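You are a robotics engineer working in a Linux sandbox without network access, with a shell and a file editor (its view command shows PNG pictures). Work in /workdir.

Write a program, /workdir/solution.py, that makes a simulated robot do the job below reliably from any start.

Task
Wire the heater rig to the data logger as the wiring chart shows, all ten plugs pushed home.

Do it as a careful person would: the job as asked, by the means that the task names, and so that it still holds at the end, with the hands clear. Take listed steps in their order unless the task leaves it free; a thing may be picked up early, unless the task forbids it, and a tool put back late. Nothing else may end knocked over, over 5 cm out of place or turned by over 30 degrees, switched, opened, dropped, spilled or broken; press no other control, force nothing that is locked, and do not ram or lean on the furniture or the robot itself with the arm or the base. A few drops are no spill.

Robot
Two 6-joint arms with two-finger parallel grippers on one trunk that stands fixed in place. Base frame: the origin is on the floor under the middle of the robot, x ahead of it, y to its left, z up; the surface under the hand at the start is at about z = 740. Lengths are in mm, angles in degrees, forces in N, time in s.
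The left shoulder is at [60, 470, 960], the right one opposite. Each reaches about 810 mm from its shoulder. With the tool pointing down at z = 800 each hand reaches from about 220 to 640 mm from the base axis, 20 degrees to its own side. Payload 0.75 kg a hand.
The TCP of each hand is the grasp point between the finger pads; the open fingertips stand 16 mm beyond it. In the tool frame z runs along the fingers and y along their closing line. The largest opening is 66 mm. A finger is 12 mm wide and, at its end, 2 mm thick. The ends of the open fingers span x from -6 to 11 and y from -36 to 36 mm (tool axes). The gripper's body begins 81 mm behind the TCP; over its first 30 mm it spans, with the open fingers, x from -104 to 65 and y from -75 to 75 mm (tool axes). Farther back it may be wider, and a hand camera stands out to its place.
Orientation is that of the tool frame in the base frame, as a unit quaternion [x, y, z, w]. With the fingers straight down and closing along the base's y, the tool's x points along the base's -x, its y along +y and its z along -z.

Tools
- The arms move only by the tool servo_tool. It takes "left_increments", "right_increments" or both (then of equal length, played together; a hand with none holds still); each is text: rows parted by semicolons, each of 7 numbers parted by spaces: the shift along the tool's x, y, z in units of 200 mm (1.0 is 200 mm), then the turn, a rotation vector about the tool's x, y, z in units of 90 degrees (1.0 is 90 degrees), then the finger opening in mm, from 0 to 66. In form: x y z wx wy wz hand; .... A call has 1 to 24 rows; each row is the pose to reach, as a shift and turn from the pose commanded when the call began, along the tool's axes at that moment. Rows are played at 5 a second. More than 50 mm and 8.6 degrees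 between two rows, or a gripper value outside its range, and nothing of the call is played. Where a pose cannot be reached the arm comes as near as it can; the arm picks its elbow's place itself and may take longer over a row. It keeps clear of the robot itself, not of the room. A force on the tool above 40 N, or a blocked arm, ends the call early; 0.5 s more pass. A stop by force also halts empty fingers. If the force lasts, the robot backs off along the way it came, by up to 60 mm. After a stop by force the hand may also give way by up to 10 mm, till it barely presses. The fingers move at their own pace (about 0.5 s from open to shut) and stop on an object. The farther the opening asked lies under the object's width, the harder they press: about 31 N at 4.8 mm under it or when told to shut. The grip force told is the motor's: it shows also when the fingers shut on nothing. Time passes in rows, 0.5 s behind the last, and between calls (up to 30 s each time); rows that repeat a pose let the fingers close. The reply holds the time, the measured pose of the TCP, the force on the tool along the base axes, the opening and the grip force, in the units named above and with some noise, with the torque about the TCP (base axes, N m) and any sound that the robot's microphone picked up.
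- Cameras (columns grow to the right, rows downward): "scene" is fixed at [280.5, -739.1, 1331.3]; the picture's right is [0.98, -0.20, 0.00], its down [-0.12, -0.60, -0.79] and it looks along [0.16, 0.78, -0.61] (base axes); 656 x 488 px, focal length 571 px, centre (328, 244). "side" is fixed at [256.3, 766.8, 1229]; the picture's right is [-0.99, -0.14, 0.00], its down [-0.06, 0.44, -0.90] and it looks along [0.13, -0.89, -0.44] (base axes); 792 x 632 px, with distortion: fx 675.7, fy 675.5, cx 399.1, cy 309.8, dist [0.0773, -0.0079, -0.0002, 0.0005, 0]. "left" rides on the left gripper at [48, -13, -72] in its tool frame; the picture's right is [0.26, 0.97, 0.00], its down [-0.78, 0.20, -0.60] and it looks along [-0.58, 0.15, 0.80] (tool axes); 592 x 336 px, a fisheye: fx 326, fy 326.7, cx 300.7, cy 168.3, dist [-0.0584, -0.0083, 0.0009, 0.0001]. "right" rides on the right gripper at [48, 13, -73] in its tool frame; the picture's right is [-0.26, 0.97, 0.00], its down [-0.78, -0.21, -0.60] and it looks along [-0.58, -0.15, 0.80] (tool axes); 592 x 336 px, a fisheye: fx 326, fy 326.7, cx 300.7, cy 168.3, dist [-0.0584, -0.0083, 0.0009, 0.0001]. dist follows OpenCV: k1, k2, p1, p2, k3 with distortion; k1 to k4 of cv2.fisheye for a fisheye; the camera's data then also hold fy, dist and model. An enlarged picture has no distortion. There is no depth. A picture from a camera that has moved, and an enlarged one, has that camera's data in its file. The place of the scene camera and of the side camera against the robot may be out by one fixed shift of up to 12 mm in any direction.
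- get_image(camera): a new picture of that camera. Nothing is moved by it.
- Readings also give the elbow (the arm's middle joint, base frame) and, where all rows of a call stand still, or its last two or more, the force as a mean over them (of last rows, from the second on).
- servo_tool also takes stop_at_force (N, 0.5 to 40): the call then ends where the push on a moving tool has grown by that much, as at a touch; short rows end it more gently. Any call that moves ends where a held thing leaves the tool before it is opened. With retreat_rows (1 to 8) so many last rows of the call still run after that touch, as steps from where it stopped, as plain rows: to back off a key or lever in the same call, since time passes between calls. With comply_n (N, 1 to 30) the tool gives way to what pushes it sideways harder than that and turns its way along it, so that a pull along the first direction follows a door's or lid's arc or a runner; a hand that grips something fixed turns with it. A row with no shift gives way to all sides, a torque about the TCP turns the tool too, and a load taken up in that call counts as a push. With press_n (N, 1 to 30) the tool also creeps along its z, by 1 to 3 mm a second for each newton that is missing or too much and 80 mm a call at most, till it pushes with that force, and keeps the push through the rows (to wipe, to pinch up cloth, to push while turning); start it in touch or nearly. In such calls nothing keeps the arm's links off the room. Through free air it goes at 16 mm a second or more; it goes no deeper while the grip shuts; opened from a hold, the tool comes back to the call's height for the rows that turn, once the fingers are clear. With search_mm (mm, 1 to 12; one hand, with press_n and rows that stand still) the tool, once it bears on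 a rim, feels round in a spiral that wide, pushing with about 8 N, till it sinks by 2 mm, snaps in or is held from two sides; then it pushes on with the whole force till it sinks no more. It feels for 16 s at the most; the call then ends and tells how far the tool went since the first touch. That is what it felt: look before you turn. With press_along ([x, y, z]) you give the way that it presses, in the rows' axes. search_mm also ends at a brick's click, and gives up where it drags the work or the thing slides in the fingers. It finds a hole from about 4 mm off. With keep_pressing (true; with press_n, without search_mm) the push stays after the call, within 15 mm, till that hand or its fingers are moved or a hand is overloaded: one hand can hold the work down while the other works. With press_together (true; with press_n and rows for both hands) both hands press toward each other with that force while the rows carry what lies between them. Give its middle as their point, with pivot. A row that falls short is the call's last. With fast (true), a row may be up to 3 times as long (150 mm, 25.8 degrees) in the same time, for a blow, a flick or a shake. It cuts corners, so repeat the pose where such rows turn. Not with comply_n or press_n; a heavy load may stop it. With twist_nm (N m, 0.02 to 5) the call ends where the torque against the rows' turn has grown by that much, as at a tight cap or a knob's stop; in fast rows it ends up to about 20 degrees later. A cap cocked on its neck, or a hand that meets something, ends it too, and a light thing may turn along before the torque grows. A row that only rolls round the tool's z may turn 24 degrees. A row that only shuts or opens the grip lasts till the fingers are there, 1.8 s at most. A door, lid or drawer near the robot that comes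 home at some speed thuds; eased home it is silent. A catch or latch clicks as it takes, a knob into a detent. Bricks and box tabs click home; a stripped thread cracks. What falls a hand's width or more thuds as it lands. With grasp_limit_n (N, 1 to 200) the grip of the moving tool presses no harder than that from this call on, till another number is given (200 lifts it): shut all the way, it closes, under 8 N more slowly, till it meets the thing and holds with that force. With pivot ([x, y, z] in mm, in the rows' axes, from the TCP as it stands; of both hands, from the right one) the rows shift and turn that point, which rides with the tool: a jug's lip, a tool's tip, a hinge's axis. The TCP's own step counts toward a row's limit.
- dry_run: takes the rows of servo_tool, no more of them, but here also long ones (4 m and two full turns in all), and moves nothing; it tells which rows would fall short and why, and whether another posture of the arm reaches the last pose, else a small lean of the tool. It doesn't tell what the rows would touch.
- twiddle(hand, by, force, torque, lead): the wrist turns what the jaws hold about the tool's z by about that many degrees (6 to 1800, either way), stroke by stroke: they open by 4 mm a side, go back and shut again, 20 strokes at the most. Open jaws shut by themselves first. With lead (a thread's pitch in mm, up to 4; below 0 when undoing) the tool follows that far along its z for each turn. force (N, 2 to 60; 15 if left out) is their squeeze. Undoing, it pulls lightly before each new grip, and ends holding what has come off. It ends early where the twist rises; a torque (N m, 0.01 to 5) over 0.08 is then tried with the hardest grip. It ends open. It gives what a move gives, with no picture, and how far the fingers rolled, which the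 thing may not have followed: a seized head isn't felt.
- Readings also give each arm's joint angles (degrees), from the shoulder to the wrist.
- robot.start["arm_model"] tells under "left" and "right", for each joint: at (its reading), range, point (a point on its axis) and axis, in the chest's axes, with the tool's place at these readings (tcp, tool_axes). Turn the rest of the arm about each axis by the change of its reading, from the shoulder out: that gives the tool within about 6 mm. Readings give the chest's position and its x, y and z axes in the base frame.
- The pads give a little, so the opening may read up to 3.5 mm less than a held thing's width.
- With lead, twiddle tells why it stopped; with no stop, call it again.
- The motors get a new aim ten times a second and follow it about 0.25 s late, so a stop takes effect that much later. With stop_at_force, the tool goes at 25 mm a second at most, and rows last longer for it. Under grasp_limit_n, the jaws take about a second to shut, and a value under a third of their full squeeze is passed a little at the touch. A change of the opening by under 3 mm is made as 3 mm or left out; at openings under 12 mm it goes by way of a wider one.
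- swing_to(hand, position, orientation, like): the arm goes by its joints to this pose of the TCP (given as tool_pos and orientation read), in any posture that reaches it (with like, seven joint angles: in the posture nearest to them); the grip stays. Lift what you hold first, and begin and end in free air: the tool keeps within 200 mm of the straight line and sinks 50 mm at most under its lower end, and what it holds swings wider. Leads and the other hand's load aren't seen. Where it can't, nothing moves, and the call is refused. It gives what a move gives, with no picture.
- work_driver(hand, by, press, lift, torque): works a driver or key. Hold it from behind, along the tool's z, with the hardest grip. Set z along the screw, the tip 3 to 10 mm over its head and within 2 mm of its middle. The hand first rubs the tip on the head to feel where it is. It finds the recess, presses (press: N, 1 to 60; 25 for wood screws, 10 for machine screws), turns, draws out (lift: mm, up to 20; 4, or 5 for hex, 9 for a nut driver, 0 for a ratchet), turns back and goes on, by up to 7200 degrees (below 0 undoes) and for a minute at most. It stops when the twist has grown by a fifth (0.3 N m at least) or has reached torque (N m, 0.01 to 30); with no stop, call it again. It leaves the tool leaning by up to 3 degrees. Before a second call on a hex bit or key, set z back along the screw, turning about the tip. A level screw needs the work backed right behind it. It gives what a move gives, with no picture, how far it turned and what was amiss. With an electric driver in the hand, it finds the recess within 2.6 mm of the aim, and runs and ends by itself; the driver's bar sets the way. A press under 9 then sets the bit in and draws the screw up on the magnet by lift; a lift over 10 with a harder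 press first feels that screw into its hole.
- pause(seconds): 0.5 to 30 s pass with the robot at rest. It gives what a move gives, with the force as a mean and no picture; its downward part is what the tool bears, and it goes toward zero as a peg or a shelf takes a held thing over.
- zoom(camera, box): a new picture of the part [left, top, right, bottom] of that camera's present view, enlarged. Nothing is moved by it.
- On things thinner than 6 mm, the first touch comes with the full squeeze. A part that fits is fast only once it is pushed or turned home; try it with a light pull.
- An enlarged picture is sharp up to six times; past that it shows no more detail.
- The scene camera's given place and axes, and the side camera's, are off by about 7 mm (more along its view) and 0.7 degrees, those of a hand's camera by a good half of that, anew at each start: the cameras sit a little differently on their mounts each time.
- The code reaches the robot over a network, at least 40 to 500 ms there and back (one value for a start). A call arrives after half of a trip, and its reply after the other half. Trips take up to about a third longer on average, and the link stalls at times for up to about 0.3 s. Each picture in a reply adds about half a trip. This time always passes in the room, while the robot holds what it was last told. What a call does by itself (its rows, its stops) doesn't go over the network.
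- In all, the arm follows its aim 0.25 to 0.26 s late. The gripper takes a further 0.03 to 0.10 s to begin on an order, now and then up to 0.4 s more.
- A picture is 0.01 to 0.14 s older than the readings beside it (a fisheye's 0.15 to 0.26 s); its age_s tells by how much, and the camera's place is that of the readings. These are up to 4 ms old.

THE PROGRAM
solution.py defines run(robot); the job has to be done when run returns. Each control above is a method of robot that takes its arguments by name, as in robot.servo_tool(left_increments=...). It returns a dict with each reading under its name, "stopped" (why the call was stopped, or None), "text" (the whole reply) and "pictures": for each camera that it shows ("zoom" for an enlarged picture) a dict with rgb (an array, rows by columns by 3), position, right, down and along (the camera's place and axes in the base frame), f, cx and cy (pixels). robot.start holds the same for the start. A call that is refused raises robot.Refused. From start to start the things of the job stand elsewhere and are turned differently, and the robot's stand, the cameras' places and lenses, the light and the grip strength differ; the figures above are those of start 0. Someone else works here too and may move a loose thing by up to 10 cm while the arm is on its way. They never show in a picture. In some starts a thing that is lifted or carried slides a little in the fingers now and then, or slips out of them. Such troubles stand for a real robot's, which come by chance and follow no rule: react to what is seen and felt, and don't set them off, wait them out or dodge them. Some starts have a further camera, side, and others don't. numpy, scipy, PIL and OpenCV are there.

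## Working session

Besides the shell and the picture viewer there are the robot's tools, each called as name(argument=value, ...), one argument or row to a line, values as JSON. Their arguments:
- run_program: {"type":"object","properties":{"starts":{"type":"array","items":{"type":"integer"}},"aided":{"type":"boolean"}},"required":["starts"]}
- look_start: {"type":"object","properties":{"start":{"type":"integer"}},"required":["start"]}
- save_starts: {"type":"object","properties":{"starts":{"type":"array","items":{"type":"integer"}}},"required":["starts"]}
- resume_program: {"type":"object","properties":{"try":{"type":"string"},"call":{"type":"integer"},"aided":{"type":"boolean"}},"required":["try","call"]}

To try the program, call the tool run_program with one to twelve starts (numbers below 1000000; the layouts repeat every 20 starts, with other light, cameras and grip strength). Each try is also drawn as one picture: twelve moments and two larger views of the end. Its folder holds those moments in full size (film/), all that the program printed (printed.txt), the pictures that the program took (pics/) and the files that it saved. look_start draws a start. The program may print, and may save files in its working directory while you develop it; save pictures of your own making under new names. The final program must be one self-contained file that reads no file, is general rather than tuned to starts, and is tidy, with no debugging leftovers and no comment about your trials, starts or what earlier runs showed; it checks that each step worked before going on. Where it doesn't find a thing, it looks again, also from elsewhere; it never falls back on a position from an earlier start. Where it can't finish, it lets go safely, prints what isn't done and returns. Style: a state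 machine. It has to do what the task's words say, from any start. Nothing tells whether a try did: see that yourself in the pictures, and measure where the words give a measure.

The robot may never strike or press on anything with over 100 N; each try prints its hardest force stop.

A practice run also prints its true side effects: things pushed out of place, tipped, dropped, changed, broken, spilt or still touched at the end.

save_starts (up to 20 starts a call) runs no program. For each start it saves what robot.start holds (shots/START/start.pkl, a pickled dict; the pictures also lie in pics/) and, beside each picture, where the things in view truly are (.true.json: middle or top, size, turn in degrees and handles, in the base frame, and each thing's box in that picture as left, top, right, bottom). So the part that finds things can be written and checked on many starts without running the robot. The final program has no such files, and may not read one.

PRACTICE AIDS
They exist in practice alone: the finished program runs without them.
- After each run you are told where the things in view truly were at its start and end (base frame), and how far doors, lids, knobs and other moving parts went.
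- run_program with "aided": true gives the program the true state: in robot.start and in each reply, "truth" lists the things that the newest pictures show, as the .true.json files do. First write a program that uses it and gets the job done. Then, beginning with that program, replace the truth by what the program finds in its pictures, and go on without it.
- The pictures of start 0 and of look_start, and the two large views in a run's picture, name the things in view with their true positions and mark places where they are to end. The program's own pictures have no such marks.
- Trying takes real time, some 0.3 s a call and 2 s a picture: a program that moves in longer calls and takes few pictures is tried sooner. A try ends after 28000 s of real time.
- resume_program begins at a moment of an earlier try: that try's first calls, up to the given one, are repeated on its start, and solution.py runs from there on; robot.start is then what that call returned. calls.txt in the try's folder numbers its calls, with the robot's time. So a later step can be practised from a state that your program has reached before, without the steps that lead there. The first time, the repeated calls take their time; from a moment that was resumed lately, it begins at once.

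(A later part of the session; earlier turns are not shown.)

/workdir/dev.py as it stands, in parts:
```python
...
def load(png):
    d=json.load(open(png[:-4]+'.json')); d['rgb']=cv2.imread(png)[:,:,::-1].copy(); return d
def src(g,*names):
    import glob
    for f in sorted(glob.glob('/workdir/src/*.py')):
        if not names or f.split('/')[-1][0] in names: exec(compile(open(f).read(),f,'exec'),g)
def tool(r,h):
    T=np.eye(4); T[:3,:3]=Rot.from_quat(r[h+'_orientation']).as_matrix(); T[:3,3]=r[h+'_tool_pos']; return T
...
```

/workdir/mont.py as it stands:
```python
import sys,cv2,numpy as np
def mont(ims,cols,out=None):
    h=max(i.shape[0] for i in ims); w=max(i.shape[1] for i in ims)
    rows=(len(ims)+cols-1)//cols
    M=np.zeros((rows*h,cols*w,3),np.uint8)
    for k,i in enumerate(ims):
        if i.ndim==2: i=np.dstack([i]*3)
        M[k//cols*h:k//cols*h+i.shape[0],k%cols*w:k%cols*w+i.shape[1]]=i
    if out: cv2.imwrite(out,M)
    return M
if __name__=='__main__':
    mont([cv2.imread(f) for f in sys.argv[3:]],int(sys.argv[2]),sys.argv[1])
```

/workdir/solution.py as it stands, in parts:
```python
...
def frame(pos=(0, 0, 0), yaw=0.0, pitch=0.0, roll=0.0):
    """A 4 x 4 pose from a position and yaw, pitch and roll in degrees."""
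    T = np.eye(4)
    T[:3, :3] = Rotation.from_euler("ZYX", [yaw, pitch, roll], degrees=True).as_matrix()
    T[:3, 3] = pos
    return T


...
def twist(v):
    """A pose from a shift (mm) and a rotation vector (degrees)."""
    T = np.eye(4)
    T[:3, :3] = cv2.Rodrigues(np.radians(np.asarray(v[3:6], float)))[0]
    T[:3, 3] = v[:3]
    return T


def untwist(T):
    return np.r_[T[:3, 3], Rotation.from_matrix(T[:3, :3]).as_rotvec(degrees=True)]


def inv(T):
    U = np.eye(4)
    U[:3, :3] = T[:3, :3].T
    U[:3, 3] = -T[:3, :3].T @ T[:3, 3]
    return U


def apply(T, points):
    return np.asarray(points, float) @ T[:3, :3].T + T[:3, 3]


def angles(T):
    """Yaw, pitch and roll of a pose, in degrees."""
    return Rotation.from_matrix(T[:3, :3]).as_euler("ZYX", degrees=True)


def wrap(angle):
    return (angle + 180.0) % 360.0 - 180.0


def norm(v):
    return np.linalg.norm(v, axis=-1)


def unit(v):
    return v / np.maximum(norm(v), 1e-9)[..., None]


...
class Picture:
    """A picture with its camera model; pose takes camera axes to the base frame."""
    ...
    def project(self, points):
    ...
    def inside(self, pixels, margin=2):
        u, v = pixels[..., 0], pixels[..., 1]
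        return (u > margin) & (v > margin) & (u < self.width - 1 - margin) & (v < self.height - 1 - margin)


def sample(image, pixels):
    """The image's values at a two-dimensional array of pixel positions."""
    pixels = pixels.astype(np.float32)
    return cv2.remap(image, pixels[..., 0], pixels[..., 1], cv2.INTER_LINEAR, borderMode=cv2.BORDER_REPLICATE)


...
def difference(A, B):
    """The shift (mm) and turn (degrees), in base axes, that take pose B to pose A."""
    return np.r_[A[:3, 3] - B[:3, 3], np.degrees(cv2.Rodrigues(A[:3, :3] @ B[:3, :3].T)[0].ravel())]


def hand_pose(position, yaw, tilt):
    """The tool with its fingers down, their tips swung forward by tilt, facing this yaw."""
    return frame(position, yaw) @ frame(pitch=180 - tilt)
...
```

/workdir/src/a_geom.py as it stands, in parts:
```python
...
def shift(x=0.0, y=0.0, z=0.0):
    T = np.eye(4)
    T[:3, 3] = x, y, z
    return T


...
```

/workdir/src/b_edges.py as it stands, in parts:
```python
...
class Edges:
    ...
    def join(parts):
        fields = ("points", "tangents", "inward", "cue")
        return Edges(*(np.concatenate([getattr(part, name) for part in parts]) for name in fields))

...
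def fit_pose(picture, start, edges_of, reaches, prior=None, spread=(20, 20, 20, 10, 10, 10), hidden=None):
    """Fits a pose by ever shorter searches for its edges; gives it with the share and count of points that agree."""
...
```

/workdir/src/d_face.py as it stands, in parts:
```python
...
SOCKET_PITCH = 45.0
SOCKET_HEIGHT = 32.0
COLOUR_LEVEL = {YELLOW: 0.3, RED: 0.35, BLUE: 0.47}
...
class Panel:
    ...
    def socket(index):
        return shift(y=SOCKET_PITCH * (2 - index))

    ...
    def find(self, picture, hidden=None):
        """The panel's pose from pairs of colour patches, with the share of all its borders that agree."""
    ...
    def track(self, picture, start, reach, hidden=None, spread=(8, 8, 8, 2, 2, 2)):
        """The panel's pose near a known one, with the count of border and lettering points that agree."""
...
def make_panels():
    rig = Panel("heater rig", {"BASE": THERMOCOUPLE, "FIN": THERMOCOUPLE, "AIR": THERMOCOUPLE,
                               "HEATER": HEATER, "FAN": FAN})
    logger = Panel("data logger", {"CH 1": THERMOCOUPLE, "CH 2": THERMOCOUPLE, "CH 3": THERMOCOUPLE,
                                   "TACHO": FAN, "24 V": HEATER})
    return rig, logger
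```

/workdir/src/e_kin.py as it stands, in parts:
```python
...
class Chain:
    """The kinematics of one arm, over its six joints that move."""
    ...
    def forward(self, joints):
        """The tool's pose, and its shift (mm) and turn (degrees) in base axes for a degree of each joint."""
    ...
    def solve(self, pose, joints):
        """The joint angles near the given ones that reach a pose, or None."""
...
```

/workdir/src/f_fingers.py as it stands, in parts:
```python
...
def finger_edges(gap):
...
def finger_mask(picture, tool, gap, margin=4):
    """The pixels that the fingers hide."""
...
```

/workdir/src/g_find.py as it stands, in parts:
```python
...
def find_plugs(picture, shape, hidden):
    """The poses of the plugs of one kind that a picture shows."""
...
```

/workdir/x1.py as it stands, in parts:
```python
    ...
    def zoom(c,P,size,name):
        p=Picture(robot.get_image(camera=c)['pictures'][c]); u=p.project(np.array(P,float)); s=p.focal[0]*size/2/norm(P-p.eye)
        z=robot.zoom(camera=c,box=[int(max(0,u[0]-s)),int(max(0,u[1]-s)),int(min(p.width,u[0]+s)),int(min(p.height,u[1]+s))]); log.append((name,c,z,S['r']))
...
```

View /workdir/v/a.png

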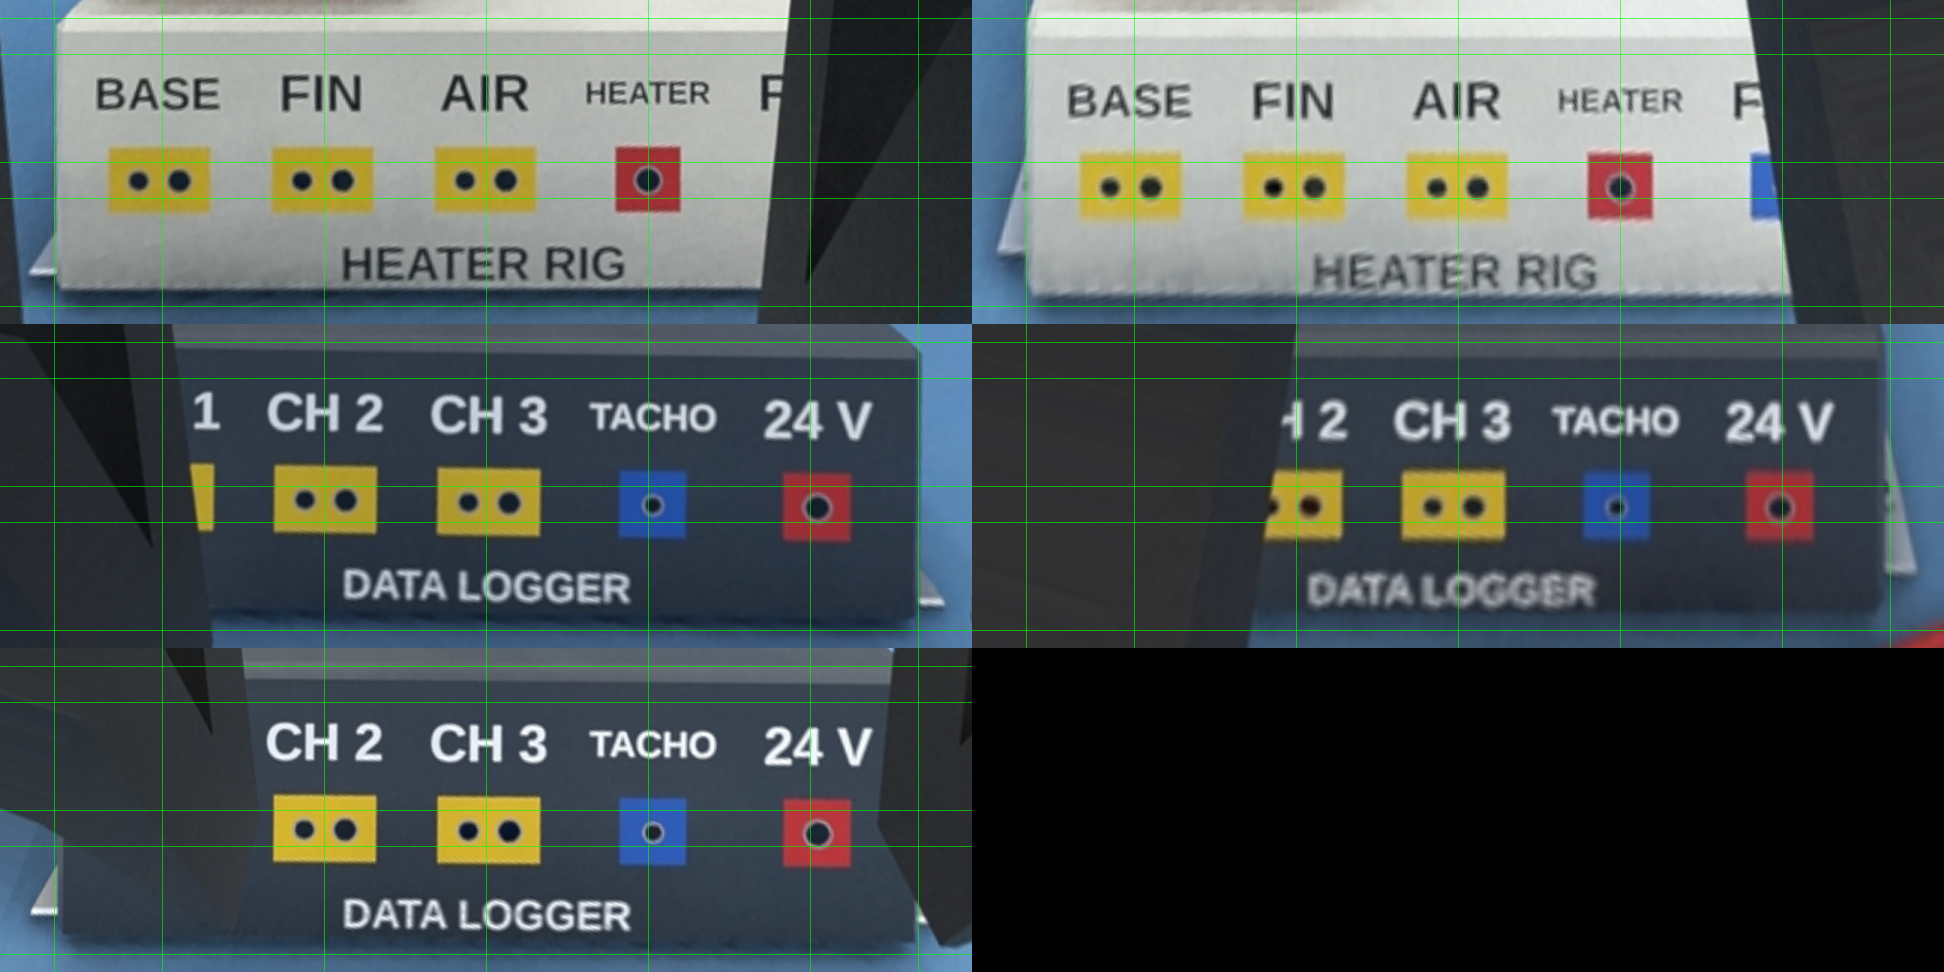

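```bash
cd /workdir && sed -i 's/^SOCKET_HEIGHT = 32.0/SOCKET_HEIGHT = 36.0/' src/d_face.py
cat x2.py; cat > t.py <<'E'
from dev import *
d=pickle.load(open('runs/005_start3/log.pkl','rb'))
print(type(d),len(d),len(d[1])); print(d[1][3])
E
python3 t.py | cut -c1-1500
```

```text
import pickle
def tool(r,h):
    T=np.eye(4); T[:3,:3]=Rotation.from_quat(r[h+'_orientation']).as_matrix(); T[:3,3]=r[h+'_tool_pos']; return T
def run(robot):
    np.set_printoptions(precision=1,suppress=True)
    S={'r':robot.start}; log=[]
    cmd={h:tool(S['r'],h) for h in('left','right')}
    def go(h,T,gap,hold=0,step=30,**k):
        v=untwist(inv(cmd[h])@T)
        n=int(max(1,np.ceil(norm(v[:3])/step),np.ceil(norm(v[3:])/7)))
        rows=[np.r_[v[:3]*i/n/200,v[3:]*i/n/90,gap] for i in range(1,n+1)]; rows+=[rows[-1]]*hold
        r=S['r']=robot.servo_tool(**{h+'_increments':';'.join(' '.join('%.6f'%v for v in x) for x in rows)},**k)
        cmd[h]=T
        return r
    h='left'; ch=Chain(robot.start['arm_model'][h],shift(*robot.start['chest position']))
    T=hand_pose([445,130,815],0,25); go(h,T,66); q0=ch.solve(T,ch.at)
    for j in range(6):
        for a in [.3,.6,.9,1.2,1.5,1.2,.9,.6,.3,0,-.3,-.6,-.9,-1.2,-1.5,-1.2,-.9,-.6,-.3,0]:
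            q=q0.copy(); q[j]+=a; r=go(h,ch.forward(q)[0],66,hold=1)
            z=robot.zoom(camera=h,box=[140,20,460,330]); log.append((j,a,q,r,z))
    pickle.dump((robot.start,log),open('log.pkl','wb'))
<class 'tuple'> 2 120
(0, 1.2, array([ 49.72,  33.42,  93.77, -29.74,  39.59,  69.44]), {'stopped': None, 'text': "clock: 9.3\nleft_tool_pos: [440.8, 120.4, 819.9]\nleft_orientation: [0.006, 0.975, -0.007, 0.22]\nleft_wrist_force: [0.5, 0.3, 1.4]\nleft_torque: [-0.04, -0.02, -0.1]\nleft_finger_gap: 66.0\nleft_finger_force: 0.0\nleft_joint angles: [49.6, 33.1, 0.0, 93.4, -29.7, 39.6, 69.6]\nleft_elbow: [199.1, 307.0, 1178.9]\nright_tool_pos: [356.9, -217.6, 1059.0]\nright_orientation: [-0.002, 1.0, -0.007, -0.009]\nright_wrist_force: [0.0, -0.3, -0.6]\nright_torque: [-0.02, 0.01, -0.02]\nright_finger_gap: 66.0\nright_finger_force: 0.0\nright_joint angles: [40.4, 6.7, 0.0, 81.8, 0.0, 92.8, 40.2]\nright_elbow: [131.9, -408.8, 1250.9]\nleft joints allow a turn about the tool's z of: [240.0, -100.0]\nchest position: [0.0, 0.1, 959.8]\nchest axes: [[1.0, 0.0, 0.0], [0.0, 1.0, 0.0], [0.0, 0.0, 1.0]]", 'clock': 9.3, 'left_tool_pos': [440.8, 120.4, 819.9], 'left_orientation': [0.006, 0.975, -0.007, 0.22], 'left_wrist_force': [0.5, 0.3, 1.4], 'left_torque': [-0.04, -0.02, -0.1], 'left_finger_gap': 66.0, 'left_finger_force': 0.0, 'left_joint angles': [49.6, 33.1, 0.0, 93.4, -29.7, 39.6, 69.6], 'left_elbow': [199.1, 307.0, 1178.9], 'right_tool_pos': [356.9, -217.6, 1059.0], 'right_orientation': [-0.002, 1.0, -0.007, -0.009], 'right_wrist_force': [0.0, -0.3, -0.6], 'right_torque': [-0.02, 0.01, -0.02], 'right_finger_gap': 66.0, 'right_finger_force': 0.0, 'right_joint angles': [40.4, 6.7, 0.0, 81.8, 0.0, 92.8, 
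        [116, 157, 200],
        [116, 157, 200],
        ...,
        [107, 142, 177],
        [103, 139, 172],
        [102, 138, 170]],

       [[116, 159, 200],
        [117, 159, 202],
        [117, 160, 201],
        ...,
        [108, 144, 177],
        [106, 142, 175],
        [105, 142, 174]],

       [[114, 157, 198],
        [116, 159, 201],
        [116, 159, 201],
        ...,
        [108, 145, 179],
        [110, 146, 180],
        [110, 148, 181]],

       ...,

       [[253,  87,  81],
        [253,  88,  83],
        [254,  89,  84],
        ...,
        [ 25,  27,  29],
        [ 25,  28,  30],
        [ 24,  26,  29]],

       [[253,  87,  82],
        [255,  90,  84],
        [255,  90,  86],
        ...,
        [ 25,  27,  28],
        [ 27,  28,  30],
        [ 26,  27,  29]],

       [[254,  86,  81],
        [254,  87,  82],
        [255,  89,  85],
        ...,
        [ 23,  25,  27],
        [ 26,  27,  28],
        [ 27,  29,  29]]], shape=(592, 592, 3), dtype=uint8)}}})
```

```bash
cd /workdir && cat > t.py <<'E'
from dev import *
src(globals())
st,log=pickle.load(open('runs/005_start3/log.pkl','rb'))
ch=Chain(st['arm_model']['left'],shift(*st['chest position']))
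X=[];Y=[]
for j,a,q,r,z in log:
    qq=ch.solve(tool(r,'left'),np.array(r['left_joint angles'])[ch.used]); T,J=ch.forward(qq)
    tau=J[:3].T@np.array(r['left_wrist_force'])/1000/np.radians(1)+J[3:].T@np.array(r['left_torque'])
    X.append(q-qq);Y.append(tau)
X=np.array(X);Y=np.array(Y)
for j in range(6):
    k,b=np.polyfit(X[:,j],Y[:,j],1); print(j,'K Nm/deg %.3f'%k,'Nm/rad %.0f'%(k*57.3),'zero at',round(-b/k,2),'res',(Y[:,j]-k*X[:,j]-b).std().round(3),'range',X[:,j].min().round(2),X[:,j].max().round(2),Y[:,j].min().round(2),Y[:,j].max().round(2))
for j in (1,4): print(np.c_[[l[1] for l in log[20*j:20*j+20]],X[20*j:20*j+20,j],Y[20*j:20*j+20,j]].T)
E
python3 t.py
```

```text
0 K Nm/deg -0.462 Nm/rad -26 zero at 0.03 res 0.334 range -0.41 0.38 -0.84 0.93
1 K Nm/deg -1.042 Nm/rad -60 zero at -0.09 res 0.437 range -1.09 0.49 -1.2 1.76
2 K Nm/deg -1.977 Nm/rad -113 zero at 0.14 res 0.745 range -0.27 0.73 -1.68 1.85
3 K Nm/deg -0.180 Nm/rad -10 zero at -0.32 res 0.118 range -0.8 0.2 -0.31 0.29
4 K Nm/deg -1.065 Nm/rad -61 zero at 0.05 res 0.38 range -0.58 0.7 -1.12 0.98
5 K Nm/deg -0.023 Nm/rad -1 zero at 0.13 res 0.043 range -0.83 0.57 -0.09 0.11
[[ 0.3   0.6   0.9   1.2   1.5   1.2   0.9   0.6   0.3   0.   -0.3  -0.6  -0.9  -1.2  -1.5  -1.2  -0.9  -0.6  -0.3   0.  ]
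 [ 0.45  0.16  0.45  0.49  0.43  0.12 -0.17 -0.52 -0.74 -1.02 -1.02 -1.01 -0.9  -1.09 -1.04 -0.77 -0.45 -0.07  0.24  0.34]
 [-0.7  -0.34 -0.16  0.13 -0.61  0.19  0.5   0.22  0.78  1.2   0.93  0.95  0.71  1.76  1.25  0.2   0.58  0.28 -0.24  0.42]]
[[ 0.3   0.6   0.9   1.2   1.5   1.2   0.9   0.6   0.3   0.   -0.3  -0.6  -0.9  -1.2  -1.5  -1.2  -0.9  -0.6  -0.3   0.  ]
 [ 0.13  0.39  0.37  0.54  0.7   0.16 -0.12 -0.21  0.16 -0.19 -0.22  0.1   0.36  0.07 -0.34  0.21  0.18 -0.1   0.19  0.13]
 [ 0.05 -0.37 -0.59 -0.43 -0.64  0.06  0.38  0.61  0.05  0.83  0.42 -0.38 -0.5  -0.04  0.24 -0.55 -0.32  0.15 -0.06  0.43]]
```

```bash
cd /workdir && cat > src/h_hand.py <<'E'


# ---------------------------------------------------------------- moving the hands

FRICTION_BAND = np.array([0.3, 0.7, 0.38, 0.35, 0.25, 0.4])
STIFFNESS = np.array([2.0, 2.6, 3.0, 1.0, 1.5, 0.3])
FULL_OPENING = 66.0
MAX_ROWS = 24


class Trouble(Exception):
    """A step did not work out as planned."""


class Hand:
    """One arm with its gripper and camera. Its poses are corrected for the joints' zero errors."""

    def __init__(self, robot, name):
        self.robot, self.name = robot, name
        self.side = 1 if name == "left" else -1
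        self.chain = Chain(robot.start["arm_model"][name], shift(*robot.start["chest position"]))
        self.offsets = np.zeros(6)
        self.mount = np.eye(4)
        self.note(robot.start)
        self.aim, self.play, self.strain = self.joints.copy(), np.zeros(6), np.zeros(6)
        self.opening = self.gap
        self.lens = Picture(robot.start["pictures"][name])
        self.lens_in_tool = inv(self.reading) @ self.lens.pose

    def note(self, reply):
        self.reading = shift(*reply[self.name + "_tool_pos"])
        self.reading[:3, :3] = Rotation.from_quat(reply[self.name + "_orientation"]).as_matrix()
        rounded = np.array(reply[self.name + "_joint angles"])[self.chain.used]
        exact = self.chain.solve(self.reading, rounded)
        self.joints = rounded if exact is None else exact
        self.gap = reply[self.name + "_finger_gap"]
        self.force = np.array(reply[self.name + "_wrist_force"])

    @property
    def pose(self):
        return self.chain.forward(self.joints + self.offsets)[0]

    def reach(self, pose, near=None):
        """The joint readings at which the hand has this pose, or None."""
        joints = self.chain.solve(pose, (self.joints if near is None else near) + self.offsets)
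        return None if joints is None else joints - self.offsets

    def route(self, goal, step):
        """Joint readings along the straight way to a pose, slowing down towards its end."""
        start, way = self.pose, difference(goal, self.pose)
        count = max(1, int(np.ceil(max(norm(way[:3]) / step, norm(way[3:]) / min(6.0, step / 2)))))
        shares = np.arange(1, count + 1) / count
        if count > 1 and step > 10:
            shares = np.r_[shares[:-1], 1 - 0.45 / count, 1 - 0.15 / count, 1]
        route = []
        for share in shares:
            pose = twist(np.r_[start[:3, 3] + share * way[:3], share * way[3:]])
            pose[:3, :3] = pose[:3, :3] @ start[:3, :3]
            route.append(self.reach(pose, route[-1] if route else None))
            if route[-1] is None:
                raise Trouble(f"the {self.name} hand cannot reach {np.round(goal[:3, 3])}")
        return route

    def aims(self, route, push):
        """What to command for a route: ahead of each joint by its friction, and by its give under the push."""
        sag = self.aim - self.joints - self.play - self.strain
        jacobian = self.chain.forward(route[-1])[1]
        strain = np.degrees(jacobian[:3].T @ push) / 1000 / STIFFNESS
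        aims, last, play = [], self.joints, self.play
        for k, joints in enumerate(route, 1):
            moving = np.abs(joints - last) > 0.02
            play = np.where(moving, np.sign(joints - last) * FRICTION_BAND, play)
            aims.append(joints + sag + play + self.strain + (strain - self.strain) * k / len(route))
            last = np.where(moving, joints, last)
        self.strain = strain
        return aims

    def rows(self, aims):
        steps = [untwist(inv(self.chain.forward(self.aim)[0]) @ self.chain.forward(aim)[0]) for aim in aims]
        return ";".join(" ".join(f"{value:.6f}" for value in (*step[:3] / 200, *step[3:] / 90, self.opening))
                        for step in steps)

    def follow(self, aims, reply):
        """Keeps account of the command and of where each joint stands within its friction band."""
        last_aim, last_joints = self.aim, self.joints
        self.note(reply)
        if reply["stopped"]:
            self.aim, self.play, self.strain = self.joints.copy(), np.zeros(6), np.zeros(6)
            return
        for aim in aims:
            self.play = np.clip(self.play + aim - self.aim, -FRICTION_BAND, FRICTION_BAND)
            self.aim = aim
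        moved = self.joints - last_joints
        freed = (np.abs(moved) > 0.1) & (np.abs(self.aim - last_aim) < 3) & (moved * (self.aim - last_aim) > 0)
        self.play = np.where(freed, np.sign(moved) * FRICTION_BAND, self.play)

    def correction(self):
        """What takes the camera's given pose to its true one."""
        return self.pose @ inv(self.mount) @ inv(self.reading)

    def look(self, point=None, field=100.0):
        """A picture: the whole view, or one enlarged to so many millimetres around a point."""
        if point is None:
            reply = self.robot.get_image(camera=self.name)
        else:
            self.lens.pose = self.correction() @ self.reading @ self.lens_in_tool
            size = np.array([self.lens.width, self.lens.height])
            half = np.clip(self.lens.focal[0] * field / 2 / norm(point - self.lens.eye), 45, size[1] / 2 - 1)
            middle = np.clip(self.lens.project(point), half, size - 1 - half)
            reply = self.robot.zoom(camera=self.name, box=[int(v) for v in (*middle - half, *middle + half)])
        picture = Picture(next(iter(reply["pictures"].values())))
        picture.pose = self.correction() @ picture.pose
        picture.hidden = finger_mask(picture, self.pose, self.gap)
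        return picture


def play(routes, hold=1, push=(0, 0, 0), **options):
    """Takes hands along their routes together; gives the reason if the robot stopped on the way."""
    robot = next(iter(routes)).robot
    count = max(len(route) for route in routes.values())
    aims = {}
    for hand, route in routes.items():
        along = np.array([hand.joints] + list(route))
        times = np.linspace(0, len(route), count + 1)[1:]
        route = np.array([np.interp(times, np.arange(len(along)), column) for column in along.T]).T
        aims[hand] = hand.aims(route, np.asarray(push, float))
        aims[hand] += aims[hand][-1:] * hold
    for first in range(0, count + hold, MAX_ROWS):
        part = {hand: aims[hand][first:first + MAX_ROWS] for hand in routes}
        reply = robot.servo_tool(**{hand.name + "_increments": hand.rows(part[hand]) for hand in routes}, **options)
        for hand in routes:
            hand.follow(part[hand], reply)
        if reply["stopped"]:
            return reply["stopped"]
    return None


def move(goals, step=30.0, **options):
    """Takes hands straight to their goals."""
    stopped = play({hand: hand.route(goal, step) for hand, goal in goals.items()}, **options)
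    if stopped:
        raise Trouble(stopped)


def settle(hand, goal, tolerance=1.0, tries=4):
    """Corrects the hand's pose until it lies within the tolerance (mm) of the goal."""
    for _ in range(tries):
        error = difference(goal, hand.pose)
        if norm(error[:3]) < tolerance and norm(error[3:]) < tolerance:
            break
        move({hand: goal}, step=8.0)


def set_opening(hand, opening):
    hand.opening = float(np.clip(opening, 0, FULL_OPENING))
    return play({hand: [hand.joints]}, hold=3)
E
cat > src/i_calib.py <<'E'


# ---------------------------------------------------------------- calibration

OFFSET_SPREAD = np.array([1.0, 0.7, 1.0, 2.5, 2.0, 2.5])


def view_pose(hand, point, distance, yaw, tilt):
    """The pose from which the hand's camera looks at a point between the open fingers."""
    pose = hand_pose([0, 0, 0], yaw, tilt)
    eye = hand.lens_in_tool[:3, 3]
    pose[:3, 3] = point - apply(pose, eye + distance * unit(np.array([0, 0, 8.0]) - eye))
    return pose


def calibrate_mount(hand):
    """Finds how the camera really sits on the gripper from the outline of the open fingers."""
    picture = hand.look(hand.pose[:3, 3], 90)
    edges = finger_edges(hand.gap)
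    starts = [hand.pose @ shift(x, y) for x in (0, -6, 6) for y in (0, -6, 6)]
    fits = [fit_pose(picture, start, lambda _: edges, (7, 5, 3, 2, 1, 0.6), hand.pose, (5, 5, 5, 0.4, 0.4, 0.4))
            for start in starts]
    fingers, share, _ = max(fits, key=lambda fit: fit[1])
    if share > 0.7:
        hand.mount = hand.mount @ inv(hand.pose) @ fingers
    return share > 0.7


class PanelView:
    """The sockets of a panel as one hand saw them, in the tool's frame."""

    def __init__(self, hand, panel, picture, pose):
        sockets = apply(pose, [panel.socket(index)[:3, 3] for index in range(len(panel.shapes))])
        pixels = picture.project(sockets)
        seen = picture.inside(pixels, 20) & (sample(picture.hidden.astype(np.uint8), pixels[None])[0] == 0)
        self.hand, self.panel, self.joints, self.indices = hand, panel, hand.joints, np.flatnonzero(seen)
        self.sockets, self.eye = apply(inv(hand.pose), sockets[seen]), apply(inv(hand.pose), picture.eye)

    def misfit(self, offsets, panel_pose):
        tool = self.hand.chain.forward(self.joints + offsets)[0]
        error = apply(inv(tool) @ panel_pose, [self.panel.socket(i)[:3, 3] for i in self.indices]) - self.sockets
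        rays = unit(self.sockets - self.eye)
        depth = (error * rays).sum(1, keepdims=True)
        across = error - rays * depth
        return np.r_[across.mean(0) / 0.5, (across - across.mean(0)).ravel() / 0.3,
                     depth.mean() / 1.5, (depth - depth.mean()).ravel() / 1.5]


def calibrate_arms(hands, panels, views):
    """Fits the joints' zero errors and the panels' places so that all views agree."""
    def unpack(x):
        poses = [frame([px, py, TABLE_Z + SOCKET_HEIGHT], yaw) for px, py, yaw in x[12:].reshape(-1, 3)]
        return dict(zip(hands, x[:12].reshape(2, 6))), dict(zip(panels, poses))

    def misfit(x):
        offsets, poses = unpack(x)
        parts = [view.misfit(offsets[view.hand], poses[view.panel]) for view in views]
        for hand in hands:
            drift = hand.chain.forward(hand.joints)[1][:3] @ offsets[hand]
            parts += [offsets[hand] / OFFSET_SPREAD, drift / 8]
        return np.concatenate(parts)

    start = np.concatenate([hand.offsets for hand in hands]
                           + [[*panel.pose[:2, 3], angles(panel.pose)[0]] for panel in panels])
    fit = least_squares(misfit, start, loss="soft_l1", f_scale=2.0, max_nfev=20)
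    offsets, poses = unpack(fit.x)
    for hand in hands:
        hand.offsets = offsets[hand]
    for panel in panels:
        panel.pose = poses[panel]
    return np.sqrt(np.mean(fit.fun ** 2))
E
cat > x4.py <<'E'
import pickle
class Spy:
    def __init__(s,robot): s.r=robot; s.log=[]; s.start=robot.start; s.Refused=robot.Refused
    def __getattr__(s,n):
        def f(**k):
            r=getattr(s.r,n)(**k); s.last=r; return r
        return f
def run(robot):
    np.set_printoptions(precision=1,suppress=True)
    robot=Spy(robot); hands=[Hand(robot,'left'),Hand(robot,'right')]; panels=make_panels(); views=[]; LOG=[]
    park=lambda h:hand_pose([330,330*h.side,980],0,0)
    move({h:park(h) for h in hands})
    move({h:hand_pose([380,h.side*330,900],0,-20) for h in hands})
    for h in hands: print('mount',calibrate_mount(h),untwist(h.mount))
    for h,panel in zip(hands,panels):
        move({h:hand_pose([350,h.side*140-20,910],0,15)})
        p=h.look(); panel.pose,share=panel.find(p,p.hidden); print(share,panel.pose[:3,3])
        move({h:park(h)})
    for h,own in zip(hands,panels):
        other=panels[1-panels.index(own)]
        for panel,dist,yaw,tilt in ((own,300,-35,10),(own,320,0,-20),(own,260,30,15),(own,230,0,25),(other,330,-35,10)):
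            c=panel.pose[:3,3]; move({h:view_pose(h,c,dist,yaw*h.side,tilt)},hold=2)
            p=h.look(c,260); pose,share=panel.find(p,p.hidden)
            if share>.5:
                pose,n=panel.track(p,pose,1,p.hidden,(20,20,20,10,10,10)); views.append(PanelView(h,panel,p,pose)); print(h.name,round(share,2),pose[:3,3],views[-1].indices,'err',difference(h.pose,view_pose(h,c,dist,yaw*h.side,tilt)))
        move({h:park(h)})
    print('rms',calibrate_arms(hands,panels,views),[h.offsets for h in hands],[(p.pose[:3,3],angles(p.pose)[0].round(1)) for p in panels])
    for h in hands:
        for goal in (hand_pose([330,h.side*200-40,960],0,-25),hand_pose([380,h.side*130-40,900],h.side*90,10)):
            move({h:goal}); p=h.look(apply(h.pose,[-60,0,150]),300); E=[]
            for c,sh,d in (('t',THERMOCOUPLE,15.5),('h',HEATER,17),('f',FAN,15)):
                for pose,share in find_plugs(p,sh,p.hidden):
                    ctr=apply(pose,[-d,0,0]); TR=[t for t in robot.last['truth'] if t['name'][0]==c and 'plug' in t['name']]
                    if TR and share>.85:
                        t=min(TR,key=lambda t:norm(t['centre']-ctr)); E.append(np.r_[ctr-t['centre'],wrap(angles(pose)[0]-t['yaw']-90),pose[:2,2]*57.3])
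            if E: print(h.name,len(E),np.median(E,0))
        move({h:park(h)})
    for v in views: v.hand=v.hand.name; v.panel=v.panel.name
    pickle.dump([v.__dict__ for v in views],open('views.pkl','wb'))
E
cat src/*.py x4.py > solution.py
```

```text
(no output)
```

run_program(
  starts=[7,8],
  aided=true,
)

```text
start 7: the program crashed; ended at 30 s after 18 calls; force stops 0; side effects: none; picture: runs/007_start7/film.png
truly, at the start (base frame, mm): thermocouple lead middle [227.0, 49.0, 742.0]; thermocouple plug middle [227.0, 298.0, 746.0], turned 0.0 degrees; thermocouple plug middle [226.0, -201.0, 746.0], turned 180.0 degrees; thermocouple lead middle [248.0, -26.0, 742.0]; thermocouple plug middle [260.0, 222.0, 746.0], turned -3.0 degrees; thermocouple plug middle [237.0, -276.0, 746.0], turned 176.0 degrees; thermocouple lead middle [307.0, 79.0, 742.0]; thermocouple plug middle [312.0, 329.0, 746.0], turned -1.0 degrees; thermocouple plug middle [300.0, -170.0, 746.0], turned 179.0 degrees; heater lead middle [368.0, -111.0, 743.0]; heater plug middle [389.0, 135.0, 747.0], turned -4.0 degrees; heater plug middle [346.0, -358.0, 746.0], turned 175.0 degrees; fan lead middle [388.0, 2.0, 742.0]; fan plug middle [377.0, 252.0, 746.0], turned 3.0 degrees; fan plug middle [402.0, -247.0, 746.0], turned -177.0 degrees; wiring chart middle [652.0, -124.0, 906.0], turned -89.0 degrees
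truly, at the end (base frame, mm): thermocouple lead middle [227.0, 49.0, 742.0]; thermocouple plug middle [227.0, 298.0, 746.0], turned 0.0 degrees; thermocouple plug middle [226.0, -201.0, 746.0], turned 180.0 degrees; thermocouple lead middle [248.0, -26.0, 742.0]; thermocouple plug middle [260.0, 222.0, 746.0], turned -3.0 degrees; thermocouple plug middle [237.0, -276.0, 746.0], turned 176.0 degrees; thermocouple lead middle [307.0, 79.0, 742.0]; thermocouple plug middle [312.0, 329.0, 746.0], turned -1.0 degrees; thermocouple plug middle [300.0, -170.0, 746.0], turned 179.0 degrees; heater lead middle [368.0, -111.0, 743.0]; heater plug middle [389.0, 135.0, 747.0], turned -4.0 degrees; heater plug middle [346.0, -358.0, 746.0], turned 175.0 degrees; fan lead middle [388.0, 2.0, 742.0]; fan plug middle [377.0, 252.0, 746.0], turned 3.0 degrees; fan plug middle [402.0, -247.0, 746.0], turned -177.0 degrees; wiring chart middle [652.0, -124.0, 906.0], turned -89.0 degrees
mount True [-2.9 -1.8 -4.3  0.1  0.   0.4]
mount True [-1.8  1.1  1.6 -0.2  0.  -0.2]
0.830952380952381 [452.8 135.6 777.7]
0.9523809523809523 [ 426.8 -174.6  771.9]
left 0.98 [444.2 136.7 768.1] [0 1 2 3 4] err [ 4.  -0.7 -2.8  0.8 -0.3 -0.5]
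left 1.0 [455.4 134.8 784.7] [0 1 2 3 4] err [-5.4 12.2 -1.7  0.6 -0.5 -1.9]
left 0.65 [455.1 128.  781.3] [1 2 3] err [ 1.  -1.7  2.9 -0.4 -0.4 -0.2]
Traceback (most recent call last):
  File "solution.py", line 843, in run
    c=panel.pose[:3,3]; move({h:view_pose(h,c,dist,yaw*h.side,tilt)},hold=2)
                        ~~~~^^^^^^^^^^^^^^^^^^^^^^^^^^^^^^^^^^^^^^^^^^^^^^^^
  File "solution.py", line 734, in move
    stopped = play({hand: hand.route(goal, step) for hand, goal in goals.items()}, **options)
                          ~~~~~~~~~~^^^^^^^^^^^^
  File "solution.py", line 655, in route
    raise Trouble(f"the {self.name} hand cannot reach {np.round(goal[:3, 3])}")
<run_path>.Trouble: the left hand cannot reach [ 282. -111.  956.]

start 8: the program crashed; ended at 0 s after 1 calls; force stops 0; side effects: none; picture: runs/007_start8/film.png
truly, at the start (base frame, mm): thermocouple lead middle [271.0, -72.0, 742.0]; thermocouple plug middle [266.0, 178.0, 746.0], turned 1.0 degrees; thermocouple plug middle [275.0, -321.0, 746.0], turned -179.0 degrees; thermocouple lead middle [331.0, -72.0, 742.0]; thermocouple plug middle [333.0, 178.0, 746.0], turned 0.0 degrees; thermocouple plug middle [331.0, -321.0, 746.0], turned 180.0 degrees; thermocouple lead middle [357.0, 18.0, 742.0]; thermocouple plug middle [351.0, 268.0, 746.0], turned 1.0 degrees; thermocouple plug middle [361.0, -231.0, 746.0], turned -179.0 degrees; heater lead middle [416.0, -137.0, 742.0]; heater plug middle [388.0, 109.0, 746.0], turned 6.0 degrees; heater plug middle [442.0, -383.0, 746.0], turned -174.0 degrees; fan lead middle [430.0, 67.0, 743.0]; fan plug middle [439.0, 316.0, 746.0], turned -2.0 degrees; fan plug middle [390.0, -178.0, 747.0], turned 157.0 degrees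; wiring chart middle [716.0, -37.0, 906.0], turned -92.0 degrees
truly, at the end (base frame, mm): thermocouple lead middle [271.0, -72.0, 742.0]; thermocouple plug middle [266.0, 178.0, 746.0], turned 1.0 degrees; thermocouple plug middle [275.0, -321.0, 746.0], turned -179.0 degrees; thermocouple lead middle [331.0, -72.0, 742.0]; thermocouple plug middle [333.0, 178.0, 746.0], turned 0.0 degrees; thermocouple plug middle [331.0, -321.0, 746.0], turned 180.0 degrees; thermocouple lead middle [357.0, 18.0, 742.0]; thermocouple plug middle [351.0, 268.0, 746.0], turned 1.0 degrees; thermocouple plug middle [361.0, -231.0, 746.0], turned -179.0 degrees; heater lead middle [416.0, -137.0, 742.0]; heater plug middle [388.0, 109.0, 746.0], turned 6.0 degrees; heater plug middle [442.0, -383.0, 746.0], turned -174.0 degrees; fan lead middle [430.0, 67.0, 743.0]; fan plug middle [439.0, 316.0, 746.0], turned -2.0 degrees; fan plug middle [390.0, -178.0, 747.0], turned 157.0 degrees; wiring chart middle [716.0, -37.0, 906.0], turned -92.0 degrees
Traceback (most recent call last):
  File "solution.py", line 833, in run
    move({h:park(h) for h in hands})
    ~~~~^^^^^^^^^^^^^^^^^^^^^^^^^^^^
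  File "solution.py", line 734, in move
    stopped = play({hand: hand.route(goal, step) for hand, goal in goals.items()}, **options)
  File "solution.py", line 724, in play
    reply = robot.servo_tool(**{hand.name + "_increments": hand.rows(part[hand]) for hand in routes}, **options)
  File "solution.py", line 827, in f
    r=getattr(s.r,n)(**k); s.last=r; return r
Refused: 66.1 is not a number from 0 to 66
```

```bash
cd /workdir && sed -i 's/self.opening = self.gap/self.opening = FULL_OPENING/' src/h_hand.py && sed -i 's/(other,330,-35,10)/(other,350,-50,25)/' x4.py && cat src/*.py x4.py > solution.py
```

```text
(no output)
```

run_program(
  starts=[7,8],
  aided=true,
)

```text
start 7: the program ran to its end; ended at 82 s after 42 calls; force stops 0; side effects: none; picture: runs/008_start7/film.png
truly, at the start (base frame, mm): thermocouple lead middle [227.0, 49.0, 742.0]; thermocouple plug middle [227.0, 298.0, 746.0], turned 0.0 degrees; thermocouple plug middle [226.0, -201.0, 746.0], turned 180.0 degrees; thermocouple lead middle [248.0, -26.0, 742.0]; thermocouple plug middle [260.0, 222.0, 746.0], turned -3.0 degrees; thermocouple plug middle [237.0, -276.0, 746.0], turned 176.0 degrees; thermocouple lead middle [307.0, 79.0, 742.0]; thermocouple plug middle [312.0, 329.0, 746.0], turned -1.0 degrees; thermocouple plug middle [300.0, -170.0, 746.0], turned 179.0 degrees; heater lead middle [368.0, -111.0, 743.0]; heater plug middle [389.0, 135.0, 747.0], turned -4.0 degrees; heater plug middle [346.0, -358.0, 746.0], turned 175.0 degrees; fan lead middle [388.0, 2.0, 742.0]; fan plug middle [377.0, 252.0, 746.0], turned 3.0 degrees; fan plug middle [402.0, -247.0, 746.0], turned -177.0 degrees; wiring chart middle [652.0, -124.0, 906.0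], turned -89.0 degrees
truly, at the end (base frame, mm): thermocouple lead middle [227.0, 49.0, 742.0]; thermocouple plug middle [227.0, 298.0, 746.0], turned 0.0 degrees; thermocouple plug middle [226.0, -201.0, 746.0], turned 180.0 degrees; thermocouple lead middle [248.0, -26.0, 742.0]; thermocouple plug middle [260.0, 222.0, 746.0], turned -3.0 degrees; thermocouple plug middle [237.0, -276.0, 746.0], turned 176.0 degrees; thermocouple lead middle [307.0, 79.0, 742.0]; thermocouple plug middle [312.0, 329.0, 746.0], turned -1.0 degrees; thermocouple plug middle [300.0, -170.0, 746.0], turned 179.0 degrees; heater lead middle [368.0, -111.0, 743.0]; heater plug middle [389.0, 135.0, 747.0], turned -4.0 degrees; heater plug middle [346.0, -358.0, 746.0], turned 175.0 degrees; fan lead middle [388.0, 2.0, 742.0]; fan plug middle [377.0, 252.0, 746.0], turned 3.0 degrees; fan plug middle [402.0, -247.0, 746.0], turned -177.0 degrees; wiring chart middle [652.0, -124.0, 906.0], turned -89.0 degrees
mount True [-2.9 -1.8 -4.3 -0.   0.   0.4]
mount True [-1.6  1.   1.5 -0.1  0.1 -0.1]
0.8380952380952381 [453.2 135.6 777.4]
0.9452380952380952 [ 426.7 -174.9  771.9]
left 0.98 [443.9 136.2 767.9] [0 1 2 3 4] err [ 2.6 -0.7 -3.3  0.7 -0.3 -0.2]
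left 1.0 [455.7 134.9 785.2] [0 1 2 3 4] err [-1.5  7.2 -1.2  0.4 -0.6 -1. ]
left 0.63 [455.2 128.  781.5] [1 2 3] err [ 0.8 -2.5  4.1 -0.4 -0.4 -0.3]
left 0.79 [ 448.1 -157.8  770.2] [0 1 2 3 4] err [-0.9  1.4 -5.6  0.8  0.2  0.2]
right 0.98 [ 433.  -178.5  774. ] [0 1 2 3 4] err [ 2.3 -0.5 -1.  -1.1 -0.5  0.1]
right 0.91 [ 419.9 -178.5  768.8] [0 1 2 3 4] err [ 1.8  0.2 -1.1 -0.1 -0.7  0.2]
right 0.75 [ 430.  -188.   769.2] [0 1 2 3] err [0.9 2.  4.4 0.3 0.  0.3]
right 1.0 [440.5 104.8 770.9] [0 1 2 3 4] err [-3.3 -4.5 -7.4 -0.9  0.4 -0.5]
rms 0.46085539437690143 [array([-0.2, -0.5,  0.4,  3.9, -3.7,  1. ]), array([ 0.2,  0.3,  0.1, -3.7, -0.5, -4.1])] [(array([446. , 111.9, 776. ]), np.float64(-0.6)), (array([ 442.4, -178. ,  776. ]), np.float64(-0.5))]
left 3 [10.2 -6.6  1.5 -0.3 -1.2 -1.2]
left 3 [ 9.5 -8.5  1.4 -0.4 -0.6 -0.2]
right 2 [ 3.9 -7.6 -1.3 -0.7 -2.   0.6]
right 2 [ 4.2 -8.2 -0.2 -0.9  0.4  0.2]

start 8: the program crashed; ended at 23 s after 12 calls; force stops 0; side effects: none; picture: runs/008_start8/film.png
truly, at the start (base frame, mm): thermocouple lead middle [271.0, -72.0, 742.0]; thermocouple plug middle [266.0, 178.0, 746.0], turned 1.0 degrees; thermocouple plug middle [275.0, -321.0, 746.0], turned -179.0 degrees; thermocouple lead middle [331.0, -72.0, 742.0]; thermocouple plug middle [333.0, 178.0, 746.0], turned 0.0 degrees; thermocouple plug middle [331.0, -321.0, 746.0], turned 180.0 degrees; thermocouple lead middle [357.0, 18.0, 742.0]; thermocouple plug middle [351.0, 268.0, 746.0], turned 1.0 degrees; thermocouple plug middle [361.0, -231.0, 746.0], turned -179.0 degrees; heater lead middle [416.0, -137.0, 742.0]; heater plug middle [388.0, 109.0, 746.0], turned 6.0 degrees; heater plug middle [442.0, -383.0, 746.0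], turned -174.0 degrees; fan lead middle [430.0, 67.0, 743.0]; fan plug middle [439.0, 316.0, 746.0], turned -2.0 degrees; fan plug middle [390.0, -178.0, 747.0], turned 157.0 degrees; wiring chart middle [716.0, -37.0, 906.0], turned -92.0 degrees
truly, at the end (base frame, mm): thermocouple lead middle [271.0, -72.0, 742.0]; thermocouple plug middle [266.0, 178.0, 746.0], turned 1.0 degrees; thermocouple plug middle [275.0, -321.0, 746.0], turned -179.0 degrees; thermocouple lead middle [331.0, -72.0, 742.0]; thermocouple plug middle [333.0, 178.0, 746.0], turned 0.0 degrees; thermocouple plug middle [331.0, -321.0, 746.0], turned 180.0 degrees; thermocouple lead middle [357.0, 18.0, 742.0]; thermocouple plug middle [351.0, 268.0, 746.0], turned 1.0 degrees; thermocouple plug middle [361.0, -231.0, 746.0], turned -179.0 degrees; heater lead middle [416.0, -137.0, 742.0]; heater plug middle [388.0, 109.0, 746.0], turned 6.0 degrees; heater plug middle [442.0, -383.0, 746.0], turned -174.0 degrees; fan lead middle [430.0, 67.0, 743.0]; fan plug middle [439.0, 316.0, 746.0], turned -2.0 degrees; fan plug middle [390.0, -178.0, 747.0], turned 157.0 degrees; wiring chart middle [716.0, -37.0, 906.0], turned -92.0 degrees
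mount True [ 3.1 -5.9 -1.7 -0.3  0.2  0.1]
mount True [ 2.5 -3.1 -6.8 -0.   0.1 -0.6]
0.8285714285714286 [475.9 112.8 772.2]
0.6880952380952381 [ 491.1 -152.1  783.5]
left 0.98 [485.  114.1 781.1] [0 1 2 3 4] err [ 0.7 -0.5 -2.7  0.7 -0.5  0. ]
Traceback (most recent call last):
  File "solution.py", line 843, in run
    c=panel.pose[:3,3]; move({h:view_pose(h,c,dist,yaw*h.side,tilt)},hold=2)
                        ~~~~^^^^^^^^^^^^^^^^^^^^^^^^^^^^^^^^^^^^^^^^^^^^^^^^
  File "solution.py", line 734, in move
    stopped = play({hand: hand.route(goal, step) for hand, goal in goals.items()}, **options)
                          ~~~~~~~~~~^^^^^^^^^^^^
  File "solution.py", line 655, in route
    raise Trouble(f"the {self.name} hand cannot reach {np.round(goal[:3, 3])}")
<run_path>.Trouble: the left hand cannot reach [436.  82. 999.]
```

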